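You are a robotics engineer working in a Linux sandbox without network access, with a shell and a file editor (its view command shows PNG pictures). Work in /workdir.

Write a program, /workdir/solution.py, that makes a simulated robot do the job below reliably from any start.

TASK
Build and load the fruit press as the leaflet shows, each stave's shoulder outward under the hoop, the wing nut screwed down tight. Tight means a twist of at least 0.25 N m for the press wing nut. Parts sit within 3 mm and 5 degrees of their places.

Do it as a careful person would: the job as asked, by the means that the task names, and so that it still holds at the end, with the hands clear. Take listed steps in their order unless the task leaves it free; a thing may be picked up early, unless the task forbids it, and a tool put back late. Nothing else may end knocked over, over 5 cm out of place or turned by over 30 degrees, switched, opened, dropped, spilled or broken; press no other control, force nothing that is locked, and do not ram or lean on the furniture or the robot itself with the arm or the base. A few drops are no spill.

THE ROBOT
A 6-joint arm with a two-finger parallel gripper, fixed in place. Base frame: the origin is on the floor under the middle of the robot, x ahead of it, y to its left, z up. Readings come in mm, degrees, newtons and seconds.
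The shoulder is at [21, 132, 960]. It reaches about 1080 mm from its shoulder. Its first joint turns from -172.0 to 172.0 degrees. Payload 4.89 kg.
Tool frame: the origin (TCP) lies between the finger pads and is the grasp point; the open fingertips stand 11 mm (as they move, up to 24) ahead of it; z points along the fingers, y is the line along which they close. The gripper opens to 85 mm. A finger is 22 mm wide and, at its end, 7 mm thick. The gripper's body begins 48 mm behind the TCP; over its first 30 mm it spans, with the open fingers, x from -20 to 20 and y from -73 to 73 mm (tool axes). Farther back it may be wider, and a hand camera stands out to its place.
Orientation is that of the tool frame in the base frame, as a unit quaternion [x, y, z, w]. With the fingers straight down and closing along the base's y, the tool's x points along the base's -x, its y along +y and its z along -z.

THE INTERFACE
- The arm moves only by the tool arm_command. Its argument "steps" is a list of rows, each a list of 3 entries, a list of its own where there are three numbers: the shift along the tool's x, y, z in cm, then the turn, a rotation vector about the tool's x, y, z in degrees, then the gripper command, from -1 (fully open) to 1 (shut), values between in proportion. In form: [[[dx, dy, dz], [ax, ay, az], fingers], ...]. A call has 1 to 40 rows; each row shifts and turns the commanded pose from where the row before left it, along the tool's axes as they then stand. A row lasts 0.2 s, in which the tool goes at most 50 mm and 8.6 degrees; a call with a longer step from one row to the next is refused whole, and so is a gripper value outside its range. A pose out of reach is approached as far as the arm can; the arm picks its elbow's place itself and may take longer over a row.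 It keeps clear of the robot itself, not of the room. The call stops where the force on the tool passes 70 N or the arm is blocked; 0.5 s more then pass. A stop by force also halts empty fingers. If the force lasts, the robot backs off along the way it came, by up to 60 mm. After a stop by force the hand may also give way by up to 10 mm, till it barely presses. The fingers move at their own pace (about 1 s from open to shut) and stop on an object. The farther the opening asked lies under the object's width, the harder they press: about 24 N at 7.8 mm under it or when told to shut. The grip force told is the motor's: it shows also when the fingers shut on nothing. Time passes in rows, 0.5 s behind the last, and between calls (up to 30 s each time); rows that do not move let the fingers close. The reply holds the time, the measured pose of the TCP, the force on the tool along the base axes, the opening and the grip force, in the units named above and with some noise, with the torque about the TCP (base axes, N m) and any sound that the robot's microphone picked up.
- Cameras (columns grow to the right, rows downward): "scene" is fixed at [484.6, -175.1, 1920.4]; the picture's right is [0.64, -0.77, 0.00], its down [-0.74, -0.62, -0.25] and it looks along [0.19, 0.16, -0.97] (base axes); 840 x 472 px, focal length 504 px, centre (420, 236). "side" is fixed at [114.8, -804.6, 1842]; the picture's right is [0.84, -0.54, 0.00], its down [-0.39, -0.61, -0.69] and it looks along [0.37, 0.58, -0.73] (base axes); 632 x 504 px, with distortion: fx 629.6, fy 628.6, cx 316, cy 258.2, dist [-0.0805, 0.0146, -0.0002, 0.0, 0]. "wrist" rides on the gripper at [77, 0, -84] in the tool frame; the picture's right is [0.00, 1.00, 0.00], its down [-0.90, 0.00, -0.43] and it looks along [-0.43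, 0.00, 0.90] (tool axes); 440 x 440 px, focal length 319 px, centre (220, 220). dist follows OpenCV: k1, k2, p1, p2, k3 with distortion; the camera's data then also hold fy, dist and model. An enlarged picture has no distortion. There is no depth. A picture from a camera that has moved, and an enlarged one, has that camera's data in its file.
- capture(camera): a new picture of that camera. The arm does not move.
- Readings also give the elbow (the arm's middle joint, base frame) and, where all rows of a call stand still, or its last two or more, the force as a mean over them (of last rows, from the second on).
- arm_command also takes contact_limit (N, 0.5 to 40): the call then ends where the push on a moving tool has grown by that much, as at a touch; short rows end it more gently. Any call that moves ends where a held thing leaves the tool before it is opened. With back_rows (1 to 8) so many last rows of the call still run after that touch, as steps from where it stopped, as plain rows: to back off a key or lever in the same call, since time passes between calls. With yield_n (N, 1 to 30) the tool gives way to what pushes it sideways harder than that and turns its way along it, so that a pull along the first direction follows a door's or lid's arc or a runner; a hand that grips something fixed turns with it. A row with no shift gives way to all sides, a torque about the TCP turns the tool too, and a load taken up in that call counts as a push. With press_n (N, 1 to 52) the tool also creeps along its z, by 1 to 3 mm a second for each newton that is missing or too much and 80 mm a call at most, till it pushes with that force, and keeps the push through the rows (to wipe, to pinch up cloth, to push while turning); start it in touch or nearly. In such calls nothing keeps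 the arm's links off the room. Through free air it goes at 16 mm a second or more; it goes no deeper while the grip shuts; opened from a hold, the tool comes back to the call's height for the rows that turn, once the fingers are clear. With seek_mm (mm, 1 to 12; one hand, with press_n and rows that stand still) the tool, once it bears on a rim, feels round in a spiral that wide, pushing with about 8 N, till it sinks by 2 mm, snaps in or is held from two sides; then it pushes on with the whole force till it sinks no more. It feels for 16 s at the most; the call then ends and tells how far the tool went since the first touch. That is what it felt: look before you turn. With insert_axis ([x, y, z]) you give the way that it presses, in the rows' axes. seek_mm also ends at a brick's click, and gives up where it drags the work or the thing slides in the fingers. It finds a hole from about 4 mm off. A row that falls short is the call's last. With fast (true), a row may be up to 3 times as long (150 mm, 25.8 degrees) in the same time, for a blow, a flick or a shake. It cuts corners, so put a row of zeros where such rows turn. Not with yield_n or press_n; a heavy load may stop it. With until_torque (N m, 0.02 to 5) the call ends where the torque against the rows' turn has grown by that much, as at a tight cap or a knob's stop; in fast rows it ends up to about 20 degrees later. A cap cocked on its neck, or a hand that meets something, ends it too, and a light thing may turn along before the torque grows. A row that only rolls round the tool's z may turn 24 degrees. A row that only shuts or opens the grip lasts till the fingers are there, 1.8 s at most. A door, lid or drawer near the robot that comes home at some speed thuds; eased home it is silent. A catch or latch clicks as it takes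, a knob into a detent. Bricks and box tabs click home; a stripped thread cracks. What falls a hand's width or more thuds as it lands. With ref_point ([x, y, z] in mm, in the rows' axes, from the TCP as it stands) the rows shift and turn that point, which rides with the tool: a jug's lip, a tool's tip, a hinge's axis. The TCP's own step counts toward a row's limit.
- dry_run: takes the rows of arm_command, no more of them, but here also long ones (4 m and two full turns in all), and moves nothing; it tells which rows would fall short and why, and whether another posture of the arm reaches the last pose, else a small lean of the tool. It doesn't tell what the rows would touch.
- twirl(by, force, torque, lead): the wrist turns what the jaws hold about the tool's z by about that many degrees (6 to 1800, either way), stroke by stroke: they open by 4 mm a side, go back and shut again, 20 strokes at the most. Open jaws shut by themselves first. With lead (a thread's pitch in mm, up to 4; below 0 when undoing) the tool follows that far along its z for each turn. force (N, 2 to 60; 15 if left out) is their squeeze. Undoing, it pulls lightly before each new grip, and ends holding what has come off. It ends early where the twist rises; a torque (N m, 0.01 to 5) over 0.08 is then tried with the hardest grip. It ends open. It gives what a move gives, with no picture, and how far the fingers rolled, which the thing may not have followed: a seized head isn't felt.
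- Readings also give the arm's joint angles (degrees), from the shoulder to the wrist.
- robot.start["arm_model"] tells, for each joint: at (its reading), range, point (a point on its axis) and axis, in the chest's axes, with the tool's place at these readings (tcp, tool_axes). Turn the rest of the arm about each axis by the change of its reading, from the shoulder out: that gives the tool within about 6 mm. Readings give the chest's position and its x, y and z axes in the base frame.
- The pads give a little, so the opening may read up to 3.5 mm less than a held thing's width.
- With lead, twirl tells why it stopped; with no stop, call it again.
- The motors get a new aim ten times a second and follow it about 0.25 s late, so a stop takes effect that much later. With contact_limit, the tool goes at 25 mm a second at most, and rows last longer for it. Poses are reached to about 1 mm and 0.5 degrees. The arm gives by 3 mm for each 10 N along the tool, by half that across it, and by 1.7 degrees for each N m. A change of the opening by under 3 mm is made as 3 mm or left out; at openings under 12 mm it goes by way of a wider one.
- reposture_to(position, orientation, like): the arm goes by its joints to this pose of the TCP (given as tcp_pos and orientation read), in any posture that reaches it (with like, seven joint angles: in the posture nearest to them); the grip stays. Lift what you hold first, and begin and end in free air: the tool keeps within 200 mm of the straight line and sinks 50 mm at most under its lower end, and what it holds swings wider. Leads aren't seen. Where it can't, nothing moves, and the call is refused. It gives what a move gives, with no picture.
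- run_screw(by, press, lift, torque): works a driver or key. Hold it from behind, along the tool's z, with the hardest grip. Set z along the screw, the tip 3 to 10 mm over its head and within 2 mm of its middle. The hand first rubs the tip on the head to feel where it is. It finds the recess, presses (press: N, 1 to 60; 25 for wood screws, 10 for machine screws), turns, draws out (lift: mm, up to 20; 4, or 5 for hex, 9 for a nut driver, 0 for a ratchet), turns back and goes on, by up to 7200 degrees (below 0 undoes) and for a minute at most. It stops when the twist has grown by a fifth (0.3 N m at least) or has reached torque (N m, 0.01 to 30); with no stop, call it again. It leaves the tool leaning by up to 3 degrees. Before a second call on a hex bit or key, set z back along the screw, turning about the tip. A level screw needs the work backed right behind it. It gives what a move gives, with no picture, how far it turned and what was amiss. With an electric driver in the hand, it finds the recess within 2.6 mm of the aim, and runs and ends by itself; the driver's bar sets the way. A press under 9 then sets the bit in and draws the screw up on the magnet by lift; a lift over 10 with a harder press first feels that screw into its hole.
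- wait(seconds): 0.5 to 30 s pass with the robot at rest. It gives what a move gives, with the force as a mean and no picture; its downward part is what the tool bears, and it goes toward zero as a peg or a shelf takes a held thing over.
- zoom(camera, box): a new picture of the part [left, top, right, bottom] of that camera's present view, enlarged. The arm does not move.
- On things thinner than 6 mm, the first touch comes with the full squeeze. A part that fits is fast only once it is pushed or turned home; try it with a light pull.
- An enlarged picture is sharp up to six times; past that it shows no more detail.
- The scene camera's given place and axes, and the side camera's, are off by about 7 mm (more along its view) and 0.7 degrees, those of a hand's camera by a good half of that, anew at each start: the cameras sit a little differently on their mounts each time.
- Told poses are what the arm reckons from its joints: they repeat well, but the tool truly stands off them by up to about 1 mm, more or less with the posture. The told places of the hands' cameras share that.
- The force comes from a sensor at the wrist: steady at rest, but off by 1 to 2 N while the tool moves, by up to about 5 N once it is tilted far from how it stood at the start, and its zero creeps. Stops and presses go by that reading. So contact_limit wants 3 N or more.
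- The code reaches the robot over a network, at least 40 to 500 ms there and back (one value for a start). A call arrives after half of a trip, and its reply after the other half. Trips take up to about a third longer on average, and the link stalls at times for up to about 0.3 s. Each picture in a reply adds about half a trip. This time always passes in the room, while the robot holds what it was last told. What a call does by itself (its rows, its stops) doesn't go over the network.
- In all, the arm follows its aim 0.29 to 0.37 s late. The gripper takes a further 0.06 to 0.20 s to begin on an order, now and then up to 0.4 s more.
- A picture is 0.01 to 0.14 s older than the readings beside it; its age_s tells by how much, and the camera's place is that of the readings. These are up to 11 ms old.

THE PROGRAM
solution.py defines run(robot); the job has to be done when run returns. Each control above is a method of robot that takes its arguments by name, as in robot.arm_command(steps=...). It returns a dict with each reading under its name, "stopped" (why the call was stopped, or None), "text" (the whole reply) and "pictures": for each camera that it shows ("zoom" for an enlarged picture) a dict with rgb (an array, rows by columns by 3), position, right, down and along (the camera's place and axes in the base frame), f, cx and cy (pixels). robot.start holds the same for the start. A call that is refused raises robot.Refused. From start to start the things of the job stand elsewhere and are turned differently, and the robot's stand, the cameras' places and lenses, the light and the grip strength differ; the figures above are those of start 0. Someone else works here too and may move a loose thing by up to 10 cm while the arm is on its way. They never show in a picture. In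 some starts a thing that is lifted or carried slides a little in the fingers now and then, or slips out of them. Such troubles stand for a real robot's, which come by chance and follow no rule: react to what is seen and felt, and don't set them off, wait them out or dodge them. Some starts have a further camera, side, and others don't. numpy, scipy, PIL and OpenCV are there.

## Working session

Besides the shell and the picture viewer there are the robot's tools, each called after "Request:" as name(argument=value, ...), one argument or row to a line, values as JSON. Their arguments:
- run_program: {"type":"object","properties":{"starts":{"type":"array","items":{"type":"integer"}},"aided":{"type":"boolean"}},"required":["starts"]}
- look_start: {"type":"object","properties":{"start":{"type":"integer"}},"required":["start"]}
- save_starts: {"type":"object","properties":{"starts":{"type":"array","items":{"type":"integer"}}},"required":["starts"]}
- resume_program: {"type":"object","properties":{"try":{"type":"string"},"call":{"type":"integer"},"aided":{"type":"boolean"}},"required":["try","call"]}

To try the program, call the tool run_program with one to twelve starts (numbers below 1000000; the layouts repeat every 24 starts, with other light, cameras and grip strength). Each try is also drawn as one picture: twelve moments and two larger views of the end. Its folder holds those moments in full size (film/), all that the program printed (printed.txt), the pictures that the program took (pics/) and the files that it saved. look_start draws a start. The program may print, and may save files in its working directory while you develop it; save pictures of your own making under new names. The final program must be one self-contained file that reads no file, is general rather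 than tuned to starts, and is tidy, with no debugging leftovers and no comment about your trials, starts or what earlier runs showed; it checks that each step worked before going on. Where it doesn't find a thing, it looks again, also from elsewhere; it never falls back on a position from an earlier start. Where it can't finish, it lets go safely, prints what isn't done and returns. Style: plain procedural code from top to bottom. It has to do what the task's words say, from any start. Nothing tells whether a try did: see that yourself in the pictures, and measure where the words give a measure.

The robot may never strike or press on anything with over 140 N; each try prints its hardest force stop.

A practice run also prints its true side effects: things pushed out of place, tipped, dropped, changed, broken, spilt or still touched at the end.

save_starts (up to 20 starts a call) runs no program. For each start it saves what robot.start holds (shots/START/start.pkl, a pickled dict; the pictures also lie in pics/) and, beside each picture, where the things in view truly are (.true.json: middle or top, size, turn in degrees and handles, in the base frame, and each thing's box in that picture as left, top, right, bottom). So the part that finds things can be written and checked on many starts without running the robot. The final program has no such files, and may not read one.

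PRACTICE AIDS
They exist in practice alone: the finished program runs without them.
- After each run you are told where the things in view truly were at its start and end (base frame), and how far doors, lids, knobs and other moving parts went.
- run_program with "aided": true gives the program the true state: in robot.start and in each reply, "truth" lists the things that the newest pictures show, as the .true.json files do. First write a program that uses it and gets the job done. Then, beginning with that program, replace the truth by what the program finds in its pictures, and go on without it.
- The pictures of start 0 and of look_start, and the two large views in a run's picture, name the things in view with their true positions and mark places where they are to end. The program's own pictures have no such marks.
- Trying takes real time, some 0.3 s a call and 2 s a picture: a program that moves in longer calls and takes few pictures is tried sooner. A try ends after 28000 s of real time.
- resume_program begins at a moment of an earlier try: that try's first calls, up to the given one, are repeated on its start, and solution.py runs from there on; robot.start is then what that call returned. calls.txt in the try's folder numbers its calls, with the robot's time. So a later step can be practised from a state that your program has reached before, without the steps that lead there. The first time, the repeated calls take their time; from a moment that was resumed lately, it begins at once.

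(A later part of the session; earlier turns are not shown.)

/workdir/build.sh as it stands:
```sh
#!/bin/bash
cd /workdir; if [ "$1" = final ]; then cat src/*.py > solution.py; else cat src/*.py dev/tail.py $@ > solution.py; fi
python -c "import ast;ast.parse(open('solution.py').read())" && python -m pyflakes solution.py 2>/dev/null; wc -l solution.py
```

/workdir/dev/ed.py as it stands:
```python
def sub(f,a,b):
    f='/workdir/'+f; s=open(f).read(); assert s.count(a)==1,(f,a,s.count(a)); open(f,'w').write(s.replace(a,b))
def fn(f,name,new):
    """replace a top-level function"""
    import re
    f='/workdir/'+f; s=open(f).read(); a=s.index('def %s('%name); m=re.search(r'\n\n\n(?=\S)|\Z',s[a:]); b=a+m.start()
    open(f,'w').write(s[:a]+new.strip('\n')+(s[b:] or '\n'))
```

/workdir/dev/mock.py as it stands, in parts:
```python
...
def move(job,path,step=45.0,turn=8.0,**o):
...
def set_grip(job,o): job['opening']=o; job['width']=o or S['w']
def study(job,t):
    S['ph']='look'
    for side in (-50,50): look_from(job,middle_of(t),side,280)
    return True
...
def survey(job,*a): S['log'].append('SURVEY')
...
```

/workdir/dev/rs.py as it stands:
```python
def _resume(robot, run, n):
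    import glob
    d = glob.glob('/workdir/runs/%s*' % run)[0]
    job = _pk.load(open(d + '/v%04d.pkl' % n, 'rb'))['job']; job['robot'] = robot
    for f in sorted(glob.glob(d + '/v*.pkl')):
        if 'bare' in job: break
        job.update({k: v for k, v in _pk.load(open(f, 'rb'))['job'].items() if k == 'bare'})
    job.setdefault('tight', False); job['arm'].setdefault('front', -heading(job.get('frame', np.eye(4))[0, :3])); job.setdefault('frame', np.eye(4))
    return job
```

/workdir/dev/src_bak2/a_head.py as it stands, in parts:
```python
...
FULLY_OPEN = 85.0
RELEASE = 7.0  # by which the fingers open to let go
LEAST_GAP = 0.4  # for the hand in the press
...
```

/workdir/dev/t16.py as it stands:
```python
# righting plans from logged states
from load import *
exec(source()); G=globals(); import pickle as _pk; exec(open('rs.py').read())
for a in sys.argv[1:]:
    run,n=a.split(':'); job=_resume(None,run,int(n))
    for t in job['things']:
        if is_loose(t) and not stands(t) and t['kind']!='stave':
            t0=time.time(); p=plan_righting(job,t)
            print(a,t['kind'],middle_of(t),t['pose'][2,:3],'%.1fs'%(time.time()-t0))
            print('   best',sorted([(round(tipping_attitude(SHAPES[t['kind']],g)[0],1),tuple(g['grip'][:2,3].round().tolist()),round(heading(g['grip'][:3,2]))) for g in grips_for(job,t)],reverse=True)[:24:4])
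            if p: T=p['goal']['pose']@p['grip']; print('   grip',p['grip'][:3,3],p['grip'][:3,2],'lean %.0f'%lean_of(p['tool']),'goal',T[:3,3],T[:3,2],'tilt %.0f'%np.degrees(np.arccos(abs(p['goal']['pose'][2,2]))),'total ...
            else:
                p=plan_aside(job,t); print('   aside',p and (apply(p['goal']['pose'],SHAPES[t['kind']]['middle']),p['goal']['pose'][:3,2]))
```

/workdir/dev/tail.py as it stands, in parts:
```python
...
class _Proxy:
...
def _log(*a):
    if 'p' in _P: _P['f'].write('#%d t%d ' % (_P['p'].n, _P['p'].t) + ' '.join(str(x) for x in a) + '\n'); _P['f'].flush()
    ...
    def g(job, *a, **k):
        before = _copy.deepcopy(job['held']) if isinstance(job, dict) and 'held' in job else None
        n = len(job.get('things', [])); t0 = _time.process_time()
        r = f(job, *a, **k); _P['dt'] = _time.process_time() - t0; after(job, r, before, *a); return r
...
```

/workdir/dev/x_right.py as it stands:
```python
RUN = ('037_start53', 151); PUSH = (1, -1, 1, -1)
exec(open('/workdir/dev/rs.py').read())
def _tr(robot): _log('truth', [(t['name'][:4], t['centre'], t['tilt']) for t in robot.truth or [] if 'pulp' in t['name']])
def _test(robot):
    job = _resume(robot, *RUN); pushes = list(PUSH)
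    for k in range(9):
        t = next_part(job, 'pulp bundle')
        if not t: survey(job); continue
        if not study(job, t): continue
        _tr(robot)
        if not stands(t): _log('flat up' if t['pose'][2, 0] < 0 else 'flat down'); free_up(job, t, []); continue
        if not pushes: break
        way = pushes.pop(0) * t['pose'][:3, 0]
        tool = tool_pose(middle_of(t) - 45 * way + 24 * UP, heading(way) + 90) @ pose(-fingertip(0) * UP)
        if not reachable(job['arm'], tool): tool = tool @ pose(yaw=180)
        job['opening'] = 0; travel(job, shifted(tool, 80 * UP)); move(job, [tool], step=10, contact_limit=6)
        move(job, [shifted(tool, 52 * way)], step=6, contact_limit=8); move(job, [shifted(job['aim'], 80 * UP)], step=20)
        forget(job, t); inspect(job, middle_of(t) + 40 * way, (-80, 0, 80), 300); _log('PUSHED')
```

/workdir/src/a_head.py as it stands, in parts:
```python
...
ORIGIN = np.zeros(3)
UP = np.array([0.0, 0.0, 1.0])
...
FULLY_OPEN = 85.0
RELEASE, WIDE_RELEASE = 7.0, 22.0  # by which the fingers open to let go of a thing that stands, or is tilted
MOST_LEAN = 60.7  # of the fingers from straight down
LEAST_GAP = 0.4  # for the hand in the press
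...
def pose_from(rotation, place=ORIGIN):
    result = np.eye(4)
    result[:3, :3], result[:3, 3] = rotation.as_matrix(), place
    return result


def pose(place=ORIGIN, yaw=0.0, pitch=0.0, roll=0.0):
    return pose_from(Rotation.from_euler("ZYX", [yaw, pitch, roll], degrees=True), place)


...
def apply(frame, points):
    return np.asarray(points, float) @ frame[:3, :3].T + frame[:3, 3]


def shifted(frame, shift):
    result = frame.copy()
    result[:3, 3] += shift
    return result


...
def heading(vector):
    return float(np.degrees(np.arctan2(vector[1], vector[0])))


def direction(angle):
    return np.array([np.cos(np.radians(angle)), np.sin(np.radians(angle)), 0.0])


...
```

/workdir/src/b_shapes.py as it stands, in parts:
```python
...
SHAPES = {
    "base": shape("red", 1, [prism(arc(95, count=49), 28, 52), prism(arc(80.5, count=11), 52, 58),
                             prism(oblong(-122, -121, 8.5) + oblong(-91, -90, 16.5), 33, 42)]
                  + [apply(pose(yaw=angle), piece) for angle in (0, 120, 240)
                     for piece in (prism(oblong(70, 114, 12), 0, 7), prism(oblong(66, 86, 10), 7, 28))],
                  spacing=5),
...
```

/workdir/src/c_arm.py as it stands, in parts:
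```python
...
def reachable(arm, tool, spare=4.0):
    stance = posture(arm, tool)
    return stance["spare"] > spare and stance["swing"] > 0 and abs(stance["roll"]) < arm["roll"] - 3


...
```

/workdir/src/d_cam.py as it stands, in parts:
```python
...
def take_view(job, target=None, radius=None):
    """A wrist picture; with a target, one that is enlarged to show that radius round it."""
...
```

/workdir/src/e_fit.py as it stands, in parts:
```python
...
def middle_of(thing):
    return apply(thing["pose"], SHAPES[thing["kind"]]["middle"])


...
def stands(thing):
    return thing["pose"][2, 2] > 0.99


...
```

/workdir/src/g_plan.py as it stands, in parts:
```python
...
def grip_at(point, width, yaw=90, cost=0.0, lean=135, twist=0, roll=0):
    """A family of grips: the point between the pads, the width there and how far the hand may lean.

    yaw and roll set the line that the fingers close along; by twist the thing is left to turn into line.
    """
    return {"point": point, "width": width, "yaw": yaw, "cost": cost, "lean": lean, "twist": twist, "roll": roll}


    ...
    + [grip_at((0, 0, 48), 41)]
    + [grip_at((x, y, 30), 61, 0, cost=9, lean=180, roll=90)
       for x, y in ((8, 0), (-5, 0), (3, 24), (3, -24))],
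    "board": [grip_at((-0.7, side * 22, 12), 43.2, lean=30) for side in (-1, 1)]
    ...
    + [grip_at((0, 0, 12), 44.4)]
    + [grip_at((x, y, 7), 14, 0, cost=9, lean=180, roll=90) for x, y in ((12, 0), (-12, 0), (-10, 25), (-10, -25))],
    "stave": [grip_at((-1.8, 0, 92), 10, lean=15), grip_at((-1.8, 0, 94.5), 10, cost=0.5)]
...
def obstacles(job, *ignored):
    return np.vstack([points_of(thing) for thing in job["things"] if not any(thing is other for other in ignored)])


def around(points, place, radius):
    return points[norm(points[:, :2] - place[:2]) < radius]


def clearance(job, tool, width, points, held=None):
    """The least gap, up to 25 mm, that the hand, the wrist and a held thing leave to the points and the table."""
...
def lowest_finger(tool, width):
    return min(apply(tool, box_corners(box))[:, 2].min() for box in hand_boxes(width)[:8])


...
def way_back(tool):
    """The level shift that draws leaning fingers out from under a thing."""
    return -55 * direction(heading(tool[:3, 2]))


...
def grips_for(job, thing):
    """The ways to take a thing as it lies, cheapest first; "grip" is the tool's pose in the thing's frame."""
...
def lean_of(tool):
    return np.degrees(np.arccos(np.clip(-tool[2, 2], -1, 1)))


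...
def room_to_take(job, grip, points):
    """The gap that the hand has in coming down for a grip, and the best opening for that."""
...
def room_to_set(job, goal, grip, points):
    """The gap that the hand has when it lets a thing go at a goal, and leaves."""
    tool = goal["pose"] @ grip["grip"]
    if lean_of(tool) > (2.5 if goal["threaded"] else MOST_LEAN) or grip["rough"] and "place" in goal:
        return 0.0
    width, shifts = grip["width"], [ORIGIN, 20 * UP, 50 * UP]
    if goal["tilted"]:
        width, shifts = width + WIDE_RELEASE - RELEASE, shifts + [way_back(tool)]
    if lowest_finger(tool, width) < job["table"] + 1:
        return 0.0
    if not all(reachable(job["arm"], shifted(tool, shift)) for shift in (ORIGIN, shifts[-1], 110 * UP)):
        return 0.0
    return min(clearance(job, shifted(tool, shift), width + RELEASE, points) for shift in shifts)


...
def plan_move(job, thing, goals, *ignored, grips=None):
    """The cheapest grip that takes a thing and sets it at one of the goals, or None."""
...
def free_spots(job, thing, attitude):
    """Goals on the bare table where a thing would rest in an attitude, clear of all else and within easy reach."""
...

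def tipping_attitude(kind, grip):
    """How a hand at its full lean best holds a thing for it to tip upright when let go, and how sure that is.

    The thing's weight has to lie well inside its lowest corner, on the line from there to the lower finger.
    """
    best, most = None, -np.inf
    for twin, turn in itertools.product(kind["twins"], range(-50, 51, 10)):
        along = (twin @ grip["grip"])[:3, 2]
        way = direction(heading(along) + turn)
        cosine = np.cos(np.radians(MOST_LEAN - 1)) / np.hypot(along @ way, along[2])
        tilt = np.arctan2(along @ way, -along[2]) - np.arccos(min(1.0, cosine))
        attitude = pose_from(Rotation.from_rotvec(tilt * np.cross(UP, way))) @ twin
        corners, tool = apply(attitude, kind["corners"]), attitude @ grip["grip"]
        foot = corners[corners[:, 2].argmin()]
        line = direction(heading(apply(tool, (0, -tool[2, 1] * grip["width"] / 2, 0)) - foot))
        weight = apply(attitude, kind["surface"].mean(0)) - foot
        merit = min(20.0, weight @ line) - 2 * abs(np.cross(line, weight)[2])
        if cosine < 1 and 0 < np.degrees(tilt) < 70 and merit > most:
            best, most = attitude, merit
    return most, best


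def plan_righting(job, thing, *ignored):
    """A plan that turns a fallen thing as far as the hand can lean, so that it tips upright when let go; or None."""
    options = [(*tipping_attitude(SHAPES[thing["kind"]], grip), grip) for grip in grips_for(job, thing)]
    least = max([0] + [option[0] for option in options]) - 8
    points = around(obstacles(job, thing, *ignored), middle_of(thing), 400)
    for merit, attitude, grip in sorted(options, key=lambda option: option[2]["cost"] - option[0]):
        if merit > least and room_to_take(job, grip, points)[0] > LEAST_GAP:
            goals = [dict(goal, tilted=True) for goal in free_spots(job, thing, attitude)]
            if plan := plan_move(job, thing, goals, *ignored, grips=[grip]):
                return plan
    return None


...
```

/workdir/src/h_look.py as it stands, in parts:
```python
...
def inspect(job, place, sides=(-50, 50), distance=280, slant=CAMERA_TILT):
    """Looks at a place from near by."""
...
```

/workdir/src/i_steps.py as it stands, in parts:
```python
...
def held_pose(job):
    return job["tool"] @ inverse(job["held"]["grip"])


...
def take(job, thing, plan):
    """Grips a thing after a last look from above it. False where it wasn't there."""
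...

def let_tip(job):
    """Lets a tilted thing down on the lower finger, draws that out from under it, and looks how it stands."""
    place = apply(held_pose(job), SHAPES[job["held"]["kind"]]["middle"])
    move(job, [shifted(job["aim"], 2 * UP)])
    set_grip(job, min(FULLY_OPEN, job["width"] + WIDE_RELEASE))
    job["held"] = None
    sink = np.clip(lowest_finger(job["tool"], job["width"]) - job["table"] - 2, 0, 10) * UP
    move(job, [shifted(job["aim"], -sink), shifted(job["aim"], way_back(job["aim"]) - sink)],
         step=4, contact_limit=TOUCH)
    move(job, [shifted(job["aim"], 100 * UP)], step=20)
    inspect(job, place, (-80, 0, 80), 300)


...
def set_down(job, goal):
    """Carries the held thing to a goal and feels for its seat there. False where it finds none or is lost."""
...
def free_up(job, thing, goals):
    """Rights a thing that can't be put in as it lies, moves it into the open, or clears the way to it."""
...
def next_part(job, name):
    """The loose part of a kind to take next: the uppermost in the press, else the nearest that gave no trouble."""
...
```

```bash
cd /workdir; ./lg 039 . 230; tail -50 runs/039*/calls.log | cut -c1-170
```

```text
#8 inspect 1s [516. 216.] [2, 4, 6, 8] pu85 st87 st80 st88 
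#8 truth [('pulp', [661.0, -70.0, 813.0], 0), ('pulp', [516.0, 215.0, 760.0], 90)]
#8 flat down
#8 make_way 1s pulp bundle [541.7 230. 759.][177.6 -89.5 -149.4] s0.85 True
#13 TAKE True pulp bundle [541.7 230. 759.][177.6 -89.5 -149.4] s0.85 grip [8.5 29.5 30.][-45. -0. 90.] w61 o83 c27.8 -> [685.1 491.8 768.8][132.3 -8.7 34.7] w 62.1
#16 carry True 0.7s [679. 488. 824.]
#17 held pu [-0. -0. 0.][-0. 0. 0.] w 62.1 err [1.4 -0.7 -0.7] 144 36 
#19 lower True [-0.5 -1.1 -0.8]
#29 inspect 2s [701. 501.] [25, 27, 29] pu89 st84 st87 
#29 let_tip None
#37 inspect 1s [650. 533.] [31, 33, 35, 37] pu85 st89 
#37 truth [('pulp', [661.0, -70.0, 813.0], 0), ('pulp', [650.0, 533.0, 760.0], 90)]
#37 flat up
#37 make_way 2s pulp bundle [654.2 503.6 758.][-173.8 83.7 88.1] s0.85 True
#42 TAKE True pulp bundle [654.2 503.6 758.][-173.8 83.7 88.1] s0.85 grip [-3.3 0.4 30.][90. 0. 90.] w61 o83 c21.3 -> [545. 219.8 760.4][-171.9 90. 0.] w 62.1
#44 carry True 0.4s [515. 215. 776.]
#45 held pu [0. -0. 0.][0. 0. -0.] w 62.1 err [-2.7 -0.1 0.6] 90 90 
#47 lower True [2.3 0.1 0.1]
#57 inspect 1s [515. 215.] [51, 53, 55, 57] pu88 st88 st82 st89 
#57 truth [('pulp', [661.0, -70.0, 813.0], 0), ('pulp', [516.0, 213.0, 760.0], 90)]
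#57 flat up
#57 make_way 2s pulp bundle [486.2 208.4 758.][95.5 83.3 87.] s0.88 True
#62 TAKE True pulp bundle [486.2 208.4 758.][95.5 83.3 87.] s0.88 grip [-4.8 24. 30.][-90. 0. -90.] w61 o83 c20.9 -> [718.1 524.7 760.4][-126.5 90. 0.] w 62.1
#64 carry True 0.4s [721. 486. 777.]
#65 held pu [0. -0. -0.][0. 0. 0.] w 62.1 err [-1.8 0.5 -0.3] 90 90 
#67 lower True [1.9 -0. -0.3]
#77 inspect 1s [700. 501.] [71, 73, 75, 77] pu86 st90 st94 
#77 truth [('pulp', [661.0, -70.0, 813.0], 0), ('pulp', [699.0, 501.0, 760.0], 90)]
#77 flat up
#77 make_way 2s pulp bundle [717. 525.6 758.3][-38.4 83.4 88.9] s0.86 True
#82 TAKE True pulp bundle [717. 525.6 758.3][-38.4 83.4 88.9] s0.86 grip [-3. 0.4 30.][90. 0. 90.] w61 o83 c19.6 -> [618.4 524.4 760.4][-127.3 90. 0.] w 62.1
#84 carry True 0.2s [601. 500. 776.]
#85 held pu [-0. 0. 0.][0. 0. 0.] w 62.1 err [-2. -0.7 -0.] 90 90 
#87 lower True [2.1 -0.5 0.1]
#97 inspect 1s [600. 501.] [91, 93, 95, 97] pu88 st89 bo82 
#97 truth [('pulp', [661.0, -70.0, 813.0], 0), ('pulp', [602.0, 499.0, 760.0], 90)]
#97 flat up
#97 make_way 3s pulp bundle [584. 475. 758.3][142.9 83.4 89.9] s0.88 True
#102 TAKE True pulp bundle [584. 475. 758.3][142.9 83.4 89.9] s0.88 grip [-3. 0.4 30.][90. 0. 90.] w61 o83 c19.4 -> [718.3 524.5 760.4][-127.1 90. 0.] w 62.1
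#104 carry True 0.5s [700. 500. 775.]
#105 held pu [-0. -0. -0.][-0. 0. 0.] w 62.1 err [-1.9 1.1 0.1] 90 90 
#107 lower True [1.7 -0.4 0.4]
#117 inspect 1s [700. 500.] [111, 113, 115, 117] pu88 st91 st92 
#117 truth [('pulp', [661.0, -70.0, 813.0], 0), ('pulp', [699.0, 500.0, 760.0], 90)]
#117 flat up
#117 make_way 2s pulp bundle [716.8 525. 758.4][-37.4 83.5 90.] s0.88 True
#122 TAKE True pulp bundle [716.8 525. 758.4][-37.4 83.5 90.] s0.88 grip [-2.9 0.4 30.][90. 0. 90.] w61 o83 c19.9 -> [618.5 524.4 760.4][-127.4 90. 0.] w 62.1
#124 carry True 0.2s [600. 501. 776.]
#125 held pu [-0. -0. -0.][0. 0. -0.] w 62.1 err [-2.3 -0.3 -0.1] 90 90 
#127 lower True [1.8 0.3 0.2]
#137 inspect 1s [600. 500.] [131, 133, 135, 137] pu89 st90 bo82 
#137 truth [('pulp', [661.0, -70.0, 813.0], 0), ('pulp', [603.0, 498.0, 760.0], 90)]
#137 flat up
#137 make_way 3s pulp bundle [584.1 474.7 758.][139.3 83.6 86.7] s0.90 True
#142 TAKE True pulp bundle [584.1 474.7 758.][139.3 83.6 86.7] s0.90 grip [-3.3 0.4 30.][90. 0. 90.] w61 o83 c19.4 -> [718.5 524.4 760.4][-127.4 90. 0.] w 62.1
#144 carry True 0.6s [700. 501. 775.]
#145 held pu [-0. -0. -0.][0. 0. -0.] w 62.1 err [-1.7 0.8 0.1] 90 90 
#147 lower True [2. -0.4 -0.2]
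#157 inspect 1s [700. 501.] [151, 153, 155, 157] pu87 st90 st92 
#157 truth [('pulp', [661.0, -70.0, 813.0], 0), ('pulp', [699.0, 501.0, 760.0], 90)]
#157 flat up
#157 make_way 2s pulp bundle [717. 525.3 758.1][-37.6 83.4 89.9] s0.87 True
#162 TAKE True pulp bundle [717. 525.3 758.1][-37.6 83.4 89.9] s0.87 grip [-3.2 0.4 30.][90. 0. 90.] w61 o83 c19.8 -> [618.6 524.3 760.4][-127.6 90. 0.] w 62.1
#164 carry True 0.2s [601. 500. 775.]
#165 held pu [-0. -0. -0.][-0. 0. 0.] w 62.1 err [-1.9 0.8 0.2] 90 90 
#167 lower True [2.4 0.9 -0.]
#177 inspect 1s [601. 500.] [171, 173, 175, 177] pu88 st89 bo80 
#177 truth [('pulp', [661.0, -70.0, 813.0], 0), ('pulp', [600.0, 500.0, 760.0], 90)]
#177 flat up
#177 make_way 2s pulp bundle [617.5 524.7 758.][-40.4 83.2 87.4] s0.88 True
#182 TAKE True pulp bundle [617.5 524.7 758.][-40.4 83.2 87.4] s0.88 grip [-3.3 0.4 30.][90. 0. 90.] w61 o83 c18.8 -> [718.6 524.3 760.4][-127.8 90. 0.] w 62.1
#184 carry True 0.2s [700. 500. 776.]
#185 held pu [0. -0. 0.][0. 0. 0.] w 62.1 err [-2.6 0.2 -0.4] 91 90 
#187 lower True [1.9 -0.3 -0.1]
#189 END cpu 33
#140 arm_ {'steps': 5} t689.1 p[602.6, 497.8, 796.5] F[0.9, 1.0, 0.1] T[-0.13, 0.14, 0.03] w85.2/0.0  
#141 arm_ {'steps': 8, 'contact_limit': 5} t691.3 p[603.0, 498.4, 761.3] F[1.1, -0.1, 0.1] T[0.0, 0.18, 0.01] w85.2/0.3  
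#142 arm_ {'steps': 2} t693.0 p[603.0, 498.4, 761.3] F[1.4, 0.3, 0.7] T[-0.04, 0.22, 0.02] w62.1/19.4  
#143 arm_ {'steps': 33} t700.8 p[675.7, 511.8, 774.8] F[0.7, 0.0, -1.8] T[-0.02, 0.1, 0.02] w62.1/19.9  
#144 arm_ {'steps': 6, 'contact_limit': 6.0} t703.0 p[700.8, 500.3, 775.3] F[0.3, 0.1, -2.0] T[-0.03, 0.05, -0.01] w62.1/20.0  
#145 zoom {'camera': 'wrist', 'box': [10, 20, 430, 440]} tNone pNone FNone TNone wNone/None  
#146 arm_ {'steps': 2, 'contact_limit': 6.0} t704.2 p[701.7, 498.9, 772.3] F[0.4, 0.1, -1.9] T[-0.01, 0.09, 0.0] w62.1/20.0  
#147 arm_ {'steps': 13, 'contact_limit': 6.0} t706.5 p[701.0, 499.9, 761.5] F[0.5, 0.6, 0.4] T[-0.1, 0.11, 0.0] w62.1/19.7 stopped in row 9: TOUCH 
#148 arm_ {'steps': 2} t707.8 p[701.0, 499.9, 761.5] F[0.5, 0.3, 0.4] T[-0.06, 0.09, 0.0] w69.6/0.0  
#149 arm_ {'steps': 9} t710.2 p[702.0, 499.2, 861.5] F[0.3, -0.3, -0.7] T[0.02, 0.06, -0.01] w69.6/0.0  
#150 arm_ {'steps': 40} t719.0 p[698.3, 554.2, 889.9] F[0.6, -0.2, -0.3] T[0.02, 0.09, -0.04] w85.2/0.1  
#151 capt {'camera': 'wrist'} tNone pNone FNone TNone wNone/None  
#152 arm_ {'steps': 14} t722.6 p[646.7, 506.7, 889.5] F[0.0, 0.4, -0.8] T[-0.07, 0.0, -0.03] w85.2/0.1  
#153 capt {'camera': 'wrist'} tNone pNone FNone TNone wNone/None  
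#154 arm_ {'steps': 16} t726.6 p[694.0, 445.8, 889.4] F[0.4, 0.3, -0.7] T[-0.06, 0.07, 0.03] w85.2/0.0  
#155 capt {'camera': 'wrist'} tNone pNone FNone TNone wNone/None  
#156 arm_ {'steps': 14} t730.3 p[752.9, 483.3, 889.3] F[0.3, 0.3, 0.0] T[-0.03, 0.07, 0.01] w85.2/0.0  
#157 capt {'camera': 'wrist'} tNone pNone FNone TNone wNone/None  
#158 arm_ {'steps': 10} t735.9 p[699.1, 500.1, 841.4] F[0.3, 0.4, -0.3] T[-0.06, 0.08, 0.0] w85.2/0.1  
#159 capt {'camera': 'wrist'} tNone pNone FNone TNone wNone/None  
#160 arm_ {'steps': 4} t737.5 p[699.5, 501.1, 796.4] F[1.0, -0.3, -0.1] T[0.05, 0.16, -0.01] w85.2/0.0  
#161 arm_ {'steps': 9, 'contact_limit': 5} t740.0 p[699.0, 499.8, 761.2] F[0.3, -0.2, 0.2] T[0.02, 0.09, 0.0] w85.2/0.0  
#162 arm_ {'steps': 2} t742.2 p[699.0, 499.9, 761.5] F[-0.5, -1.1, 2.5] T[0.1, 0.07, 0.0] w62.1/20.1  
#163 arm_ {'steps': 9} t744.8 p[626.6, 511.1, 775.0] F[1.1, -0.4, -2.0] T[0.07, 0.18, 0.01] w62.1/19.5  
#164 arm_ {'steps': 6, 'contact_limit': 6.0} t747.0 p[601.1, 499.2, 775.4] F[1.2, -0.2, -1.4] T[0.04, 0.2, 0.0] w62.1/19.8  
#165 zoom {'camera': 'wrist', 'box': [10, 22, 428, 440]} tNone pNone FNone TNone wNone/None  
#166 arm_ {'steps': 2, 'contact_limit': 6.0} t748.2 p[601.1, 499.2, 772.6] F[0.7, 0.8, -1.7] T[-0.11, 0.14, 0.02] w62.1/19.7  
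#167 arm_ {'steps': 13, 'contact_limit': 6.0} t750.5 p[602.2, 498.9, 761.4] F[0.5, 0.0, 0.7] T[-0.02, 0.09, 0.02] w62.1/19.4 stopped in row 9: TOUCH 
#168 arm_ {'steps': 2} t751.8 p[602.2, 498.9, 761.4] F[0.6, 0.0, 0.5] T[-0.01, 0.11, 0.02] w69.6/0.0  
#169 arm_ {'steps': 8} t754.0 p[602.5, 499.5, 862.0] F[0.8, 0.2, -0.3] T[-0.03, 0.16, 0.0] w69.6/0.0  
#170 arm_ {'steps': 39} t762.6 p[594.8, 553.7, 889.2] F[1.1, -0.2, -0.2] T[0.02, 0.17, -0.04] w85.2/0.1  
#171 capt {'camera': 'wrist'} tNone pNone FNone TNone wNone/None  
#172 arm_ {'steps': 14} t766.2 p[546.2, 501.6, 889.9] F[0.1, 1.0, -0.4] T[-0.15, 0.03, -0.03] w85.2/0.0  
#173 capt {'camera': 'wrist'} tNone pNone FNone TNone wNone/None  
#174 arm_ {'steps': 16} t770.2 p[599.2, 445.0, 889.4] F[1.0, 1.0, -0.4] T[-0.17, 0.16, 0.06] w85.2/0.0  
#175 capt {'camera': 'wrist'} tNone pNone FNone TNone wNone/None  
#176 arm_ {'steps': 14} t773.9 p[654.7, 487.1, 889.2] F[0.3, -0.8, 0.2] T[0.11, 0.07, -0.01] w85.2/0.1  
#177 capt {'camera': 'wrist'} tNone pNone FNone TNone wNone/None  
#178 arm_ {'steps': 11} t779.3 p[599.8, 500.6, 841.8] F[0.0, 0.4, -0.3] T[-0.06, 0.01, 0.01] w85.2/0.0  
#179 capt {'camera': 'wrist'} tNone pNone FNone TNone wNone/None  
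#180 arm_ {'steps': 4} t780.9 p[599.8, 500.6, 796.7] F[0.8, 0.5, 0.6] T[-0.06, 0.15, -0.01] w85.2/0.0  
#181 arm_ {'steps': 9, 'contact_limit': 5} t783.3 p[600.0, 501.1, 761.3] F[1.0, 0.2, -0.1] T[-0.03, 0.17, 0.01] w85.2/0.0  
#182 arm_ {'steps': 2} t785.7 p[600.0, 501.1, 761.4] F[1.1, 0.5, 0.2] T[-0.09, 0.17, 0.0] w62.1/18.9  
#183 arm_ {'steps': 9} t788.3 p[675.8, 512.0, 775.6] F[0.1, 0.4, -1.8] T[-0.08, 0.06, 0.01] w62.1/19.3  
#184 arm_ {'steps': 6, 'contact_limit': 6.0} t790.5 p[700.8, 499.7, 775.6] F[-1.1, 0.3, -1.4] T[-0.06, -0.14, -0.01] w62.1/20.0  
#185 zoom {'camera': 'wrist', 'box': [10, 20, 430, 440]} tNone pNone FNone TNone wNone/None  
#186 arm_ {'steps': 2, 'contact_limit': 6.0} t791.7 p[701.8, 499.6, 772.0] F[0.3, 0.1, -1.4] T[-0.03, 0.07, 0.02] w62.1/19.2  
#187 arm_ {'steps': 13, 'contact_limit': 6.0} t794.1 p[700.8, 499.9, 761.7] F[0.9, 0.1, 0.5] T[-0.03, 0.18, 0.02] w62.1/19.2 stopped in row 9: TOUCH 
#188 arm_ {'steps': 2} t795.3 p[700.8, 499.9, 761.8] F[0.6, -0.1, -0.1] T[0.0, 0.11, 0.01] w69.6/0.0  
#189 arm_ {'steps': 8} t797.6 p[701.5, 499.2, 861.7] F[0.6, 0.6, -1.3] T[-0.08, 0.11, -0.02] w69.6/0.1  
```

View /workdir/runs/039_start53/film.png

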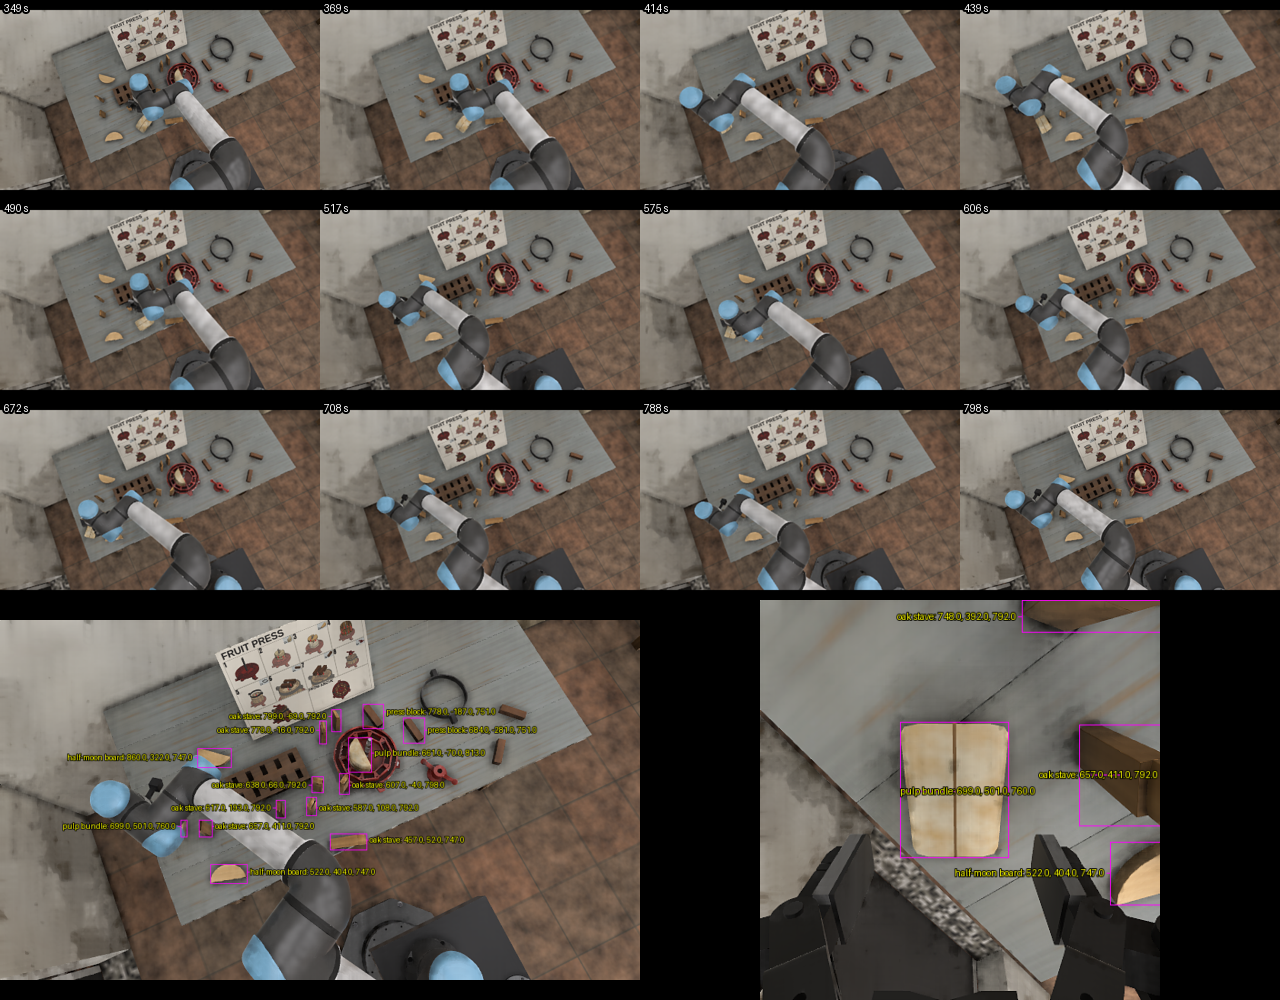

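```bash
cd /workdir; cat > /tmp/e1.py <<'EOF'
import sys; sys.path.insert(0,'dev')
from ed import *
sub('src/g_plan.py', '''    + [grip_at((x, y, 30), 61, 0, cost=9, lean=180, roll=90)
       for x, y in ((8, 0), (-5, 0), (3, 24), (3, -24))],''', '''    + [grip_at((x, 0, 30), 61, 0, cost=9, lean=180, roll=90) for x in (-16, 0, 16)],''')
sub('src/g_plan.py', '''for x, y in ((12, 0), (-12, 0), (-10, 25), (-10, -25))],''', '''for x, y in ((17, 0), (-17, 0), (-10, 25), (-10, -25))],''')
fn('src/g_plan.py', 'tipping_attitude', '''def tipping_attitude(grip):
    """The attitude nearest to upright in which a hand at its full lean holds a thing."""
    axis = np.cross(UP, direction(heading(grip["grip"][:3, 2])))
    return pose_from(Rotation.from_rotvec(max(0.0, lean_of(grip["grip"]) - MOST_LEAN + 1.7) * axis, degrees=True))
''')
fn('src/g_plan.py', 'plan_righting', '''def plan_righting(job, thing, *ignored):
    """A plan that turns a fallen thing squarely over an edge, so far that it tips upright when let go; or None."""
    points = around(obstacles(job, thing, *ignored), middle_of(thing), 400)
    for grip in grips_for(job, thing) if thing["kind"] != "stave" else ():
        attitude = tipping_attitude(grip)
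        square = abs(grip["grip"][1, 2]) < 0.1 and attitude[2, 2] > 0.25
        if square and room_to_take(job, grip, points)[0] > LEAST_GAP:
            goals = [dict(goal, tilted=True) for goal in free_spots(job, thing, attitude)]
            if plan := plan_move(job, thing, goals, *ignored, grips=[grip]):
                return plan
    return None
''')
sub('src/g_plan.py', '''    width, shifts = grip["width"], [ORIGIN, 20 * UP, 50 * UP]
    if goal["tilted"]:
        width, shifts = width + WIDE_RELEASE - RELEASE, shifts + [way_back(tool)]
    if lowest_finger(tool, width) < job["table"] + 1:
        return 0.0
    if not all(reachable(job["arm"], shifted(tool, shift)) for shift in (ORIGIN, shifts[-1], 110 * UP)):
        return 0.0
    return min(clearance(job, shifted(tool, shift), width + RELEASE, points) for shift in shifts)
''', '''    shifts = [ORIGIN, 20 * UP, 50 * UP] + [way_back(tool)] * goal["tilted"]
    if lowest_finger(tool, grip["width"]) < job["table"] + 1:
        return 0.0
    if not all(reachable(job["arm"], shifted(tool, shift)) for shift in (ORIGIN, shifts[-1], 110 * UP)):
        return 0.0
    return min(clearance(job, shifted(tool, shift), grip["width"] + RELEASE, points) for shift in shifts)
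''')
sub('src/a_head.py', '''RELEASE, WIDE_RELEASE = 7.0, 22.0  # by which the fingers open to let go of a thing that stands, or is tilted''', '''RELEASE = 7.0  # by which the fingers open to let go''')
fn('src/i_steps.py', 'let_tip', '''def let_tip(job):
    """Loosens the grip on a tilted thing and draws the hand back low, so that the upper finger tips it upright."""
    place = apply(held_pose(job), SHAPES[job["held"]["kind"]]["middle"])
    set_grip(job, job["width"] + RELEASE - 1)
    job["held"] = None
    low = shifted(job["aim"], -np.clip(lowest_finger(job["tool"], job["width"]) - job["table"] - 2, 0, 5) * UP)
    back = way_back(low)
    move(job, [shifted(low, 0.1 * back), shifted(low, 0.45 * back), shifted(low, back + 10 * UP)], step=2.5)
    move(job, [shifted(job["aim"], 100 * UP)], step=20)
    inspect(job, place, (-80, 0, 80), 300)
''')
EOF
python /tmp/e1.py; cd dev; sed -i "s/tipping_attitude(SHAPES\[t\['kind'\]\],g)\[0\]/tipping_attitude(g)[2,2]/; s/tipping_attitude(SHAPES\[t\['kind'\]\],p)\[0\]/0/; s/min(85,p\['width'\]+22)/p['width']+6/" t16.py; sed -i "/print('   best'/d" t16.py; cd ..; ./build.sh; cd dev;  python t16.py 037_start53:93 037_start53:131 037_start53:151 029:14 029:35 025:14 030:47 039:37 039:57 039:77
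```

```text
1924 solution.py
037_start53:93 pulp bundle [514.11 111.43 768.17] [0.98 0.09 0.16] 0.3s
   grip [23.78 -0.   30.  ] [-1. -0.  0.] lean 11 goal [500.85 229.97 787.78] [ 0.61 -0.61 -0.52] tilt 31 total 24.6 finger 1 merit 0.0 down [-0.52 -0.   -0.86]
037_start53:131 pulp bundle [521.34 161.21 758.97] [1.   0.01 0.01] 0.5s
   grip [23.78  0.   30.  ] [-1.  0.  0.] lean 1 goal [679.88 500.55 787.78] [ 0.86 -0.   -0.52] tilt 31 total 26.0 finger 1 merit 0.0 down [-0.52  0.   -0.86]
037_start53:151 pulp bundle [515.59 216.03 759.74] [1. 0. 0.] 0.8s
   grip [23.78 -0.   30.  ] [-1.  0.  0.] lean 0 goal [679.88 500.55 787.78] [ 0.86 -0.   -0.52] tilt 31 total 26.1 finger 1 merit 0.0 down [-0.52  0.   -0.86]
029:14 pulp bundle [695.4  252.46 761.91] [-0.93  0.35  0.04] 0.2s
   grip [-23.78   0.    30.  ] [ 1. -0. -0.] lean 21 goal [550.51 528.45 787.65] [ 0.61 -0.61 -0.52] tilt 31 total 23.3 finger 0 merit 0.0 down [ 0.52 -0.   -0.86]
029:35 pulp bundle [634.54 233.99 758.98] [-1.  0.  0.] 0.2s
   grip [-23.78   0.    30.  ] [ 1. -0.  0.] lean 0 goal [550.51 528.45 787.65] [ 0.61 -0.61 -0.52] tilt 31 total 22.6 finger 0 merit 0.0 down [ 0.52 -0.   -0.86]
025:14 pulp bundle [731.61 104.28 759.88] [-1.   -0.09  0.02] 0.2s
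   grip [-23.78  -0.    30.  ] [ 1. -0.  0.] lean 5 goal [644.53 175.46 787.45] [ 0.86 -0.   -0.52] tilt 31 total 23.8 finger 0 merit 0.0 down [ 0.52 -0.   -0.86]
030:47 board [710.65 426.09 764.11] [ 1.   -0.01 -0.  ] 1.3s
   aside (array([650.42, 495.86, 763.56]), array([-0.7 , -0.72, -0.  ]))
039:37 pulp bundle [649.85 533.43 759.21] [-0.99  0.11  0.03] 0.2s
   grip [-23.78  -0.    30.  ] [ 1. -0.  0.] lean 6 goal [500.85 201.14 787.06] [ 0.61  0.61 -0.52] tilt 31 total 26.5 finger 0 merit 0.0 down [ 0.52 -0.   -0.86]
039:57 pulp bundle [515.14 215.49 758.15] [-1. -0. -0.] 0.2s
   grip [-23.78  -0.    30.  ] [ 1. -0. -0.] lean 0 goal [679.88 500.55 787.06] [ 0.86 -0.   -0.52] tilt 31 total 26.4 finger 0 merit 0.0 down [ 0.52 -0.   -0.86]
039:77 pulp bundle [700.4  500.87 758.55] [-1.  0.  0.] 0.2s
   grip [-23.78   0.    30.  ] [ 1. -0.  0.] lean 0 goal [585.85 514.97 787.06] [ 0.61 -0.61 -0.52] tilt 31 total 25.3 finger 0 merit 0.0 down [ 0.52 -0.   -0.86]
```

```bash
cd /workdir; cat > /tmp/e1.py <<'EOF'
import sys; sys.path.insert(0,'dev')
from ed import *
fn('src/g_plan.py', 'tipping_attitude', '''def tipping_attitude(grip, lean):
    """How a hand with a lean holds a thing nearest to upright; None where it would fall back from there."""
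    kind, way = SHAPES[grip["kind"]], direction(heading(grip["grip"][:3, 2]))
    attitude = pose_from(Rotation.from_rotvec(max(0, lean_of(grip["grip"]) - lean) * np.cross(UP, way), degrees=True))
    corners = apply(attitude, kind["corners"])
    overhang = (apply(attitude, kind["surface"].mean(0)) - corners[corners[:, 2].argmin()]) @ way
    return attitude if overhang < 3 and attitude[2, 2] > 0.25 else None
''')
fn('src/g_plan.py', 'plan_righting', '''def plan_righting(job, thing, *ignored):
    """A plan that turns a fallen thing squarely over an edge, so far that it tips upright when let go; or None."""
    points = around(obstacles(job, thing, *ignored), middle_of(thing), 400)
    grips = [grip for grip in grips_for(job, thing) if abs(grip["grip"][1, 2]) < 0.1]
    for lean, grip in itertools.product((59, 48, 37), grips):
        attitude = tipping_attitude(grip, lean)
        if attitude is not None and room_to_take(job, grip, points)[0] > LEAST_GAP:
            goals = [dict(goal, tilted=True) for goal in free_spots(job, thing, attitude)]
            if plan := plan_move(job, thing, goals, *ignored, grips=[grip]):
                return plan
    return None
''')
EOF
python /tmp/e1.py; ./build.sh; cd dev;  python t16.py 037_start53:151 029:35 030:47; cd ..
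python - <<'EOF'
s=open('/workdir/dev/x_right.py').read()
s+='''
_mv = move
def let_tip(job):
    place = apply(held_pose(job), SHAPES[job["held"]["kind"]]["middle"])
    def tr(tag):
        r = job['robot'].capture(camera='scene'); _log(tag, job['tool'][:3, 3], job['width'], [(t['centre'], t['tilt']) for t in r['truth'] if 'pulp' in t['name']])
    tr('before')
    set_grip(job, job["width"] + RELEASE - 1)
    job["held"] = None
    low = shifted(job["aim"], -np.clip(lowest_finger(job["tool"], job["width"]) - job["table"] - 2, 0, 5) * UP)
    back = way_back(low)
    take_view(job); _tr(job['robot'])
    move(job, [shifted(low, 0.1 * back), shifted(low, 0.45 * back), shifted(low, back + 10 * UP)], step=2.5)
    take_view(job); _tr(job['robot'])
    move(job, [shifted(job["aim"], 100 * UP)], step=20)
    inspect(job, place, (-80, 0, 80), 300)
'''
open('/workdir/dev/x_right.py','w').write(s)
EOF
./build.sh dev/x_right.py
```

```text
1927 solution.py
037_start53:151 pulp bundle [515.59 216.03 759.74] [1. 0. 0.] 0.8s
   grip [23.78 -0.   30.  ] [-1.  0.  0.] lean 0 goal [679.88 500.55 787.78] [ 0.86 -0.   -0.52] tilt 31 total 26.1 finger 1 merit 0.0 down [-0.52  0.   -0.86]
029:35 pulp bundle [634.54 233.99 758.98] [-1.  0.  0.] 0.2s
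   grip [-23.78   0.    30.  ] [ 1. -0.  0.] lean 0 goal [550.51 528.45 787.65] [ 0.61 -0.61 -0.52] tilt 31 total 22.6 finger 0 merit 0.0 down [ 0.52 -0.   -0.86]
030:47 board [710.65 426.09 764.11] [ 1.   -0.01 -0.  ] 1.4s
   grip [30.48  0.    7.  ] [-1.  0.  0.] lean 0 goal [666.54 479.74 781.2 ] [-0.53  0.53 -0.67] tilt 42 total 18.6 finger 11 merit 0.0 down [-0.67  0.   -0.74]
1961 solution.py
```

Request:
resume_program(
  try="037_start53",
  call=151,
  aided=true,
)

```text
start 53: the program ran to its end; ended at 570 s after 90 calls; force stops 0; side effects: none; picture: runs/040_start53/film.png
truly, at the start (base frame, mm): oak stave middle [799.0, -69.0, 792.0], turned -88.0 degrees; oak stave middle [607.0, -4.0, 798.0], turned -149.0 degrees; oak stave middle [779.0, -16.0, 792.0], turned 80.0 degrees; oak stave middle [626.0, 252.0, 792.0], turned 0.0 degrees; oak stave middle [473.0, 127.0, 792.0], turned 109.0 degrees; oak stave middle [587.0, 108.0, 792.0], turned -142.0 degrees; oak stave middle [748.0, 392.0, 792.0], turned -55.0 degrees; oak stave middle [617.0, 193.0, 792.0], turned -116.0 degrees; oak stave middle [657.0, 411.0, 792.0], turned 64.0 degrees; oak stave middle [638.0, 66.0, 792.0], turned 138.0 degrees; pulp bundle middle [512.0, -12.0, 771.0], turned 156.0 degrees; half-moon board middle [860.0, 322.0, 747.0], turned 139.0 degrees; pulp bundle middle [509.0, 251.0, 771.0], turned 111.0 degrees; half-moon board middle [522.0, 404.0, 747.0], turned -16.0 degrees; press block middle [684.0, -281.0, 751.0], turned 7.0 degrees; press block middle [778.0, -187.0, 751.0], turned -171.0 degrees
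truly, at the end (base frame, mm): oak stave middle [799.0, -69.0, 792.0], turned -88.0 degrees; oak stave middle [607.0, -4.0, 798.0], turned -149.0 degrees; oak stave middle [779.0, -16.0, 792.0], turned 80.0 degrees; oak stave middle [626.0, 252.0, 792.0], turned 0.0 degrees; oak stave middle [457.0, 52.0, 747.0], turned 75.0 degrees; oak stave middle [587.0, 108.0, 792.0], turned -142.0 degrees; oak stave middle [748.0, 392.0, 792.0], turned -55.0 degrees; oak stave middle [617.0, 193.0, 792.0], turned -116.0 degrees; oak stave middle [657.0, 411.0, 792.0], turned 64.0 degrees; oak stave middle [638.0, 66.0, 792.0], turned 138.0 degrees; pulp bundle middle [661.0, -70.0, 813.0], turned 89.0 degrees; half-moon board middle [860.0, 322.0, 747.0], turned 139.0 degrees; pulp bundle middle [717.0, 501.0, 771.0], turned 178.0 degrees; half-moon board middle [522.0, 404.0, 747.0], turned -16.0 degrees; press block middle [684.0, -281.0, 751.0], turned 7.0 degrees; press block middle [778.0, -187.0, 751.0], turned -171.0 degrees
```

```bash
cd /workdir; ./lg 040 . 200; grep -B3 -A6 "'scene'" runs/040*/calls.log | cut -c1-150
```

```text
#8 inspect 1s [516. 216.] [2, 4, 6, 8] pu85 st88 st81 st89 
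#8 truth [('pulp', [661.0, -70.0, 813.0], 0), ('pulp', [516.0, 215.0, 760.0], 90)]
#8 flat down
#8 make_way 2s pulp bundle [541.7 230.1 758.9][174.7 -89.5 -146.4] s0.86 True
#13 TAKE True pulp bundle [541.7 230.1 758.9][174.7 -89.5 -146.4] s0.86 grip [23.8 0. 30.][-90. 0. 90.] w61 o83 c26.1 -> [684.8 500.6 749.8][180. -31. 0.] w 62.1
#15 carry True 0.6s [680. 501. 800.]
#16 held pu [0. 0. -0.][-0. 0. 0.] w 62.1 err [1.7 0.5 -0.6] 150 31 
#18 lower True [-0.2 -0.1 -0.7]
#19 before [679.2 501. 787.1] 62.1 [([661.0, -70.0, 813.0], 0), ([699.0, 500.0, 776.0], 150)]
#21 truth [('pulp', [661.0, -70.0, 813.0], 0), ('pulp', [703.0, 500.0, 775.0], 143)]
#23 truth [('pulp', [661.0, -70.0, 813.0], 0), ('pulp', [681.0, 500.0, 771.0], 180)]
#30 inspect 1s [700. 501.] [26, 28, 30] pu92 st85 st89 
#34 inspect 0s [680. 501.] [32, 34] pu88 st88 st88 
#34 truth [('pulp', [661.0, -70.0, 813.0], 0), ('pulp', [681.0, 500.0, 771.0], 180)]
#44 inspect 1s [640. 501.] [40, 42, 44] pu90 st90 bo92 st80 
#44 PUSHED
#48 inspect 0s [679. 501.] [46, 48] pu86 st87 st88 
#48 truth [('pulp', [661.0, -70.0, 813.0], 0), ('pulp', [680.0, 500.0, 771.0], 180)]
#58 inspect 1s [719. 501.] [54, 56, 58] pu92 st92 st91 
#58 PUSHED
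#62 inspect 0s [714. 501.] [60, 62] pu87 st94 st86 
#62 truth [('pulp', [661.0, -70.0, 813.0], 0), ('pulp', [715.0, 500.0, 771.0], 180)]
#72 inspect 1s [674. 500.] [68, 70, 72] pu89 st89 st88 
#72 PUSHED
#76 inspect 0s [714. 502.] [74, 76] pu88 st94 st86 
#76 truth [('pulp', [661.0, -70.0, 813.0], 0), ('pulp', [715.0, 501.0, 771.0], 180)]
#86 inspect 1s [754. 500.] [82, 84, 86] pu93 st89 st90 
#86 PUSHED
#90 inspect 0s [716. 502.] [88, 90] pu88 st94 st88 
#90 truth [('pulp', [661.0, -70.0, 813.0], 0), ('pulp', [717.0, 501.0, 771.0], 180)]
#90 END cpu 10
#16 zoom {'camera': 'wrist', 'box': [39, 80, 399, 440]} tNone pNone FNone TNone wNone/None  
#17 arm_ {'steps': 2, 'contact_limit': 6.0} t393.8 p[680.4, 500.1, 797.0] F[0.2, 0.5, 0.2] T[-0.12, 0.31, -0.05] w62.1/19.6  
#18 arm_ {'steps': 14, 'contact_limit': 6.0} t396.2 p[679.7, 500.3, 787.1] F[0.8, 1.5, 2.2] T[-0.2, 0.31, -0.12] w62.1/19.2 stopped in row 9: TOUCH 
#19 capt {'camera': 'scene'} tNone pNone FNone TNone wNone/None  
#20 arm_ {'steps': 2} t397.6 p[679.8, 500.4, 787.5] F[0.8, 0.8, 1.9] T[-0.13, 0.21, -0.07] w68.7/0.2  
#21 capt {'camera': 'wrist'} tNone pNone FNone TNone wNone/None  
#22 arm_ {'steps': 25} t403.4 p[624.3, 500.4, 798.1] F[-0.1, 1.9, 1.1] T[-0.21, 0.15, -0.24] w68.4/0.0  
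#23 capt {'camera': 'wrist'} tNone pNone FNone TNone wNone/None  
#24 arm_ {'steps': 6} t405.4 p[624.9, 501.1, 897.7] F[-0.2, 1.3, 0.9] T[-0.17, 0.14, -0.17] w68.4/0.1  
#25 arm_ {'steps': 18} t409.7 p[661.5, 534.6, 963.4] F[0.1, -0.4, 0.7] T[0.05, 0.02, 0.0] w85.2/0.2  
```

```bash
cd /workdir; cat > dev/x_right.py <<'EOF'
RUN = ('037_start53', 151); PUSH = (1, -1, 1, -1, 1)
exec(open('/workdir/dev/rs.py').read())
def _tr(robot): _log('truth', [(t['name'][:4], t['centre'], t['tilt']) for t in robot.truth or [] if 'pulp' in t['name']])
def _test(robot):
    job = _resume(robot, *RUN); pushes = list(PUSH)
    for k in range(14):
        t = next_part(job, 'pulp bundle')
        if not t: survey(job); continue
        if not study(job, t): continue
        _tr(robot)
        if not stands(t): _log('flat up' if t['pose'][2, 0] < 0 else 'flat down'); free_up(job, t, []); continue
        if not pushes: break
        grips = [g for g in grips_for(job, t) if abs(g['width'] - 41) < 0.1 and lean_of(g['tool']) < 1]
        plan = plan_move(job, t, free_spots(job, t, pose(pitch=48 * pushes.pop(0))), grips=grips)
        if not plan: _log('no topple plan'); continue
        if take(job, t, plan) and set_down(job, plan['goal']):
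            place = apply(held_pose(job), SHAPES['pulp bundle']['middle'])
            set_grip(job, 70); job['held'] = None
            move(job, [shifted(job['aim'], -50 * job['aim'][:3, 2]), shifted(job['aim'], -50 * job['aim'][:3, 2] + 80 * UP)], step=10)
            inspect(job, place, (-80, 0, 80), 300); _log('PUSHED')
EOF
./build.sh dev/x_right.py
```

```text
1947 solution.py
```

Request:
resume_program(
  try="037_start53",
  call=151,
  aided=true,
)

```text
start 53: the program ran to its end; ended at 1028 s after 279 calls; force stops 0; side effects: none; picture: runs/041_start53/film.png
truly, at the start (base frame, mm): oak stave middle [799.0, -69.0, 792.0], turned -88.0 degrees; oak stave middle [607.0, -4.0, 798.0], turned -149.0 degrees; oak stave middle [779.0, -16.0, 792.0], turned 80.0 degrees; oak stave middle [626.0, 252.0, 792.0], turned 0.0 degrees; oak stave middle [473.0, 127.0, 792.0], turned 109.0 degrees; oak stave middle [587.0, 108.0, 792.0], turned -142.0 degrees; oak stave middle [748.0, 392.0, 792.0], turned -55.0 degrees; oak stave middle [617.0, 193.0, 792.0], turned -116.0 degrees; oak stave middle [657.0, 411.0, 792.0], turned 64.0 degrees; oak stave middle [638.0, 66.0, 792.0], turned 138.0 degrees; pulp bundle middle [512.0, -12.0, 771.0], turned 156.0 degrees; half-moon board middle [860.0, 322.0, 747.0], turned 139.0 degrees; pulp bundle middle [509.0, 251.0, 771.0], turned 111.0 degrees; half-moon board middle [522.0, 404.0, 747.0], turned -16.0 degrees; press block middle [684.0, -281.0, 751.0], turned 7.0 degrees; press block middle [778.0, -187.0, 751.0], turned -171.0 degrees
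truly, at the end (base frame, mm): oak stave middle [799.0, -69.0, 792.0], turned -88.0 degrees; oak stave middle [607.0, -4.0, 798.0], turned -149.0 degrees; oak stave middle [779.0, -16.0, 792.0], turned 80.0 degrees; oak stave middle [626.0, 252.0, 792.0], turned 0.0 degrees; oak stave middle [457.0, 52.0, 747.0], turned 75.0 degrees; oak stave middle [587.0, 108.0, 792.0], turned -142.0 degrees; oak stave middle [748.0, 392.0, 792.0], turned -55.0 degrees; oak stave middle [617.0, 193.0, 792.0], turned -116.0 degrees; oak stave middle [657.0, 411.0, 792.0], turned 64.0 degrees; oak stave middle [638.0, 66.0, 792.0], turned 138.0 degrees; pulp bundle middle [661.0, -70.0, 813.0], turned 89.0 degrees; half-moon board middle [860.0, 322.0, 747.0], turned 139.0 degrees; pulp bundle middle [499.0, 232.0, 771.0], turned -45.0 degrees; half-moon board middle [522.0, 404.0, 747.0], turned -16.0 degrees; press block middle [684.0, -281.0, 751.0], turned 7.0 degrees; press block middle [778.0, -187.0, 751.0], turned -171.0 degrees
```

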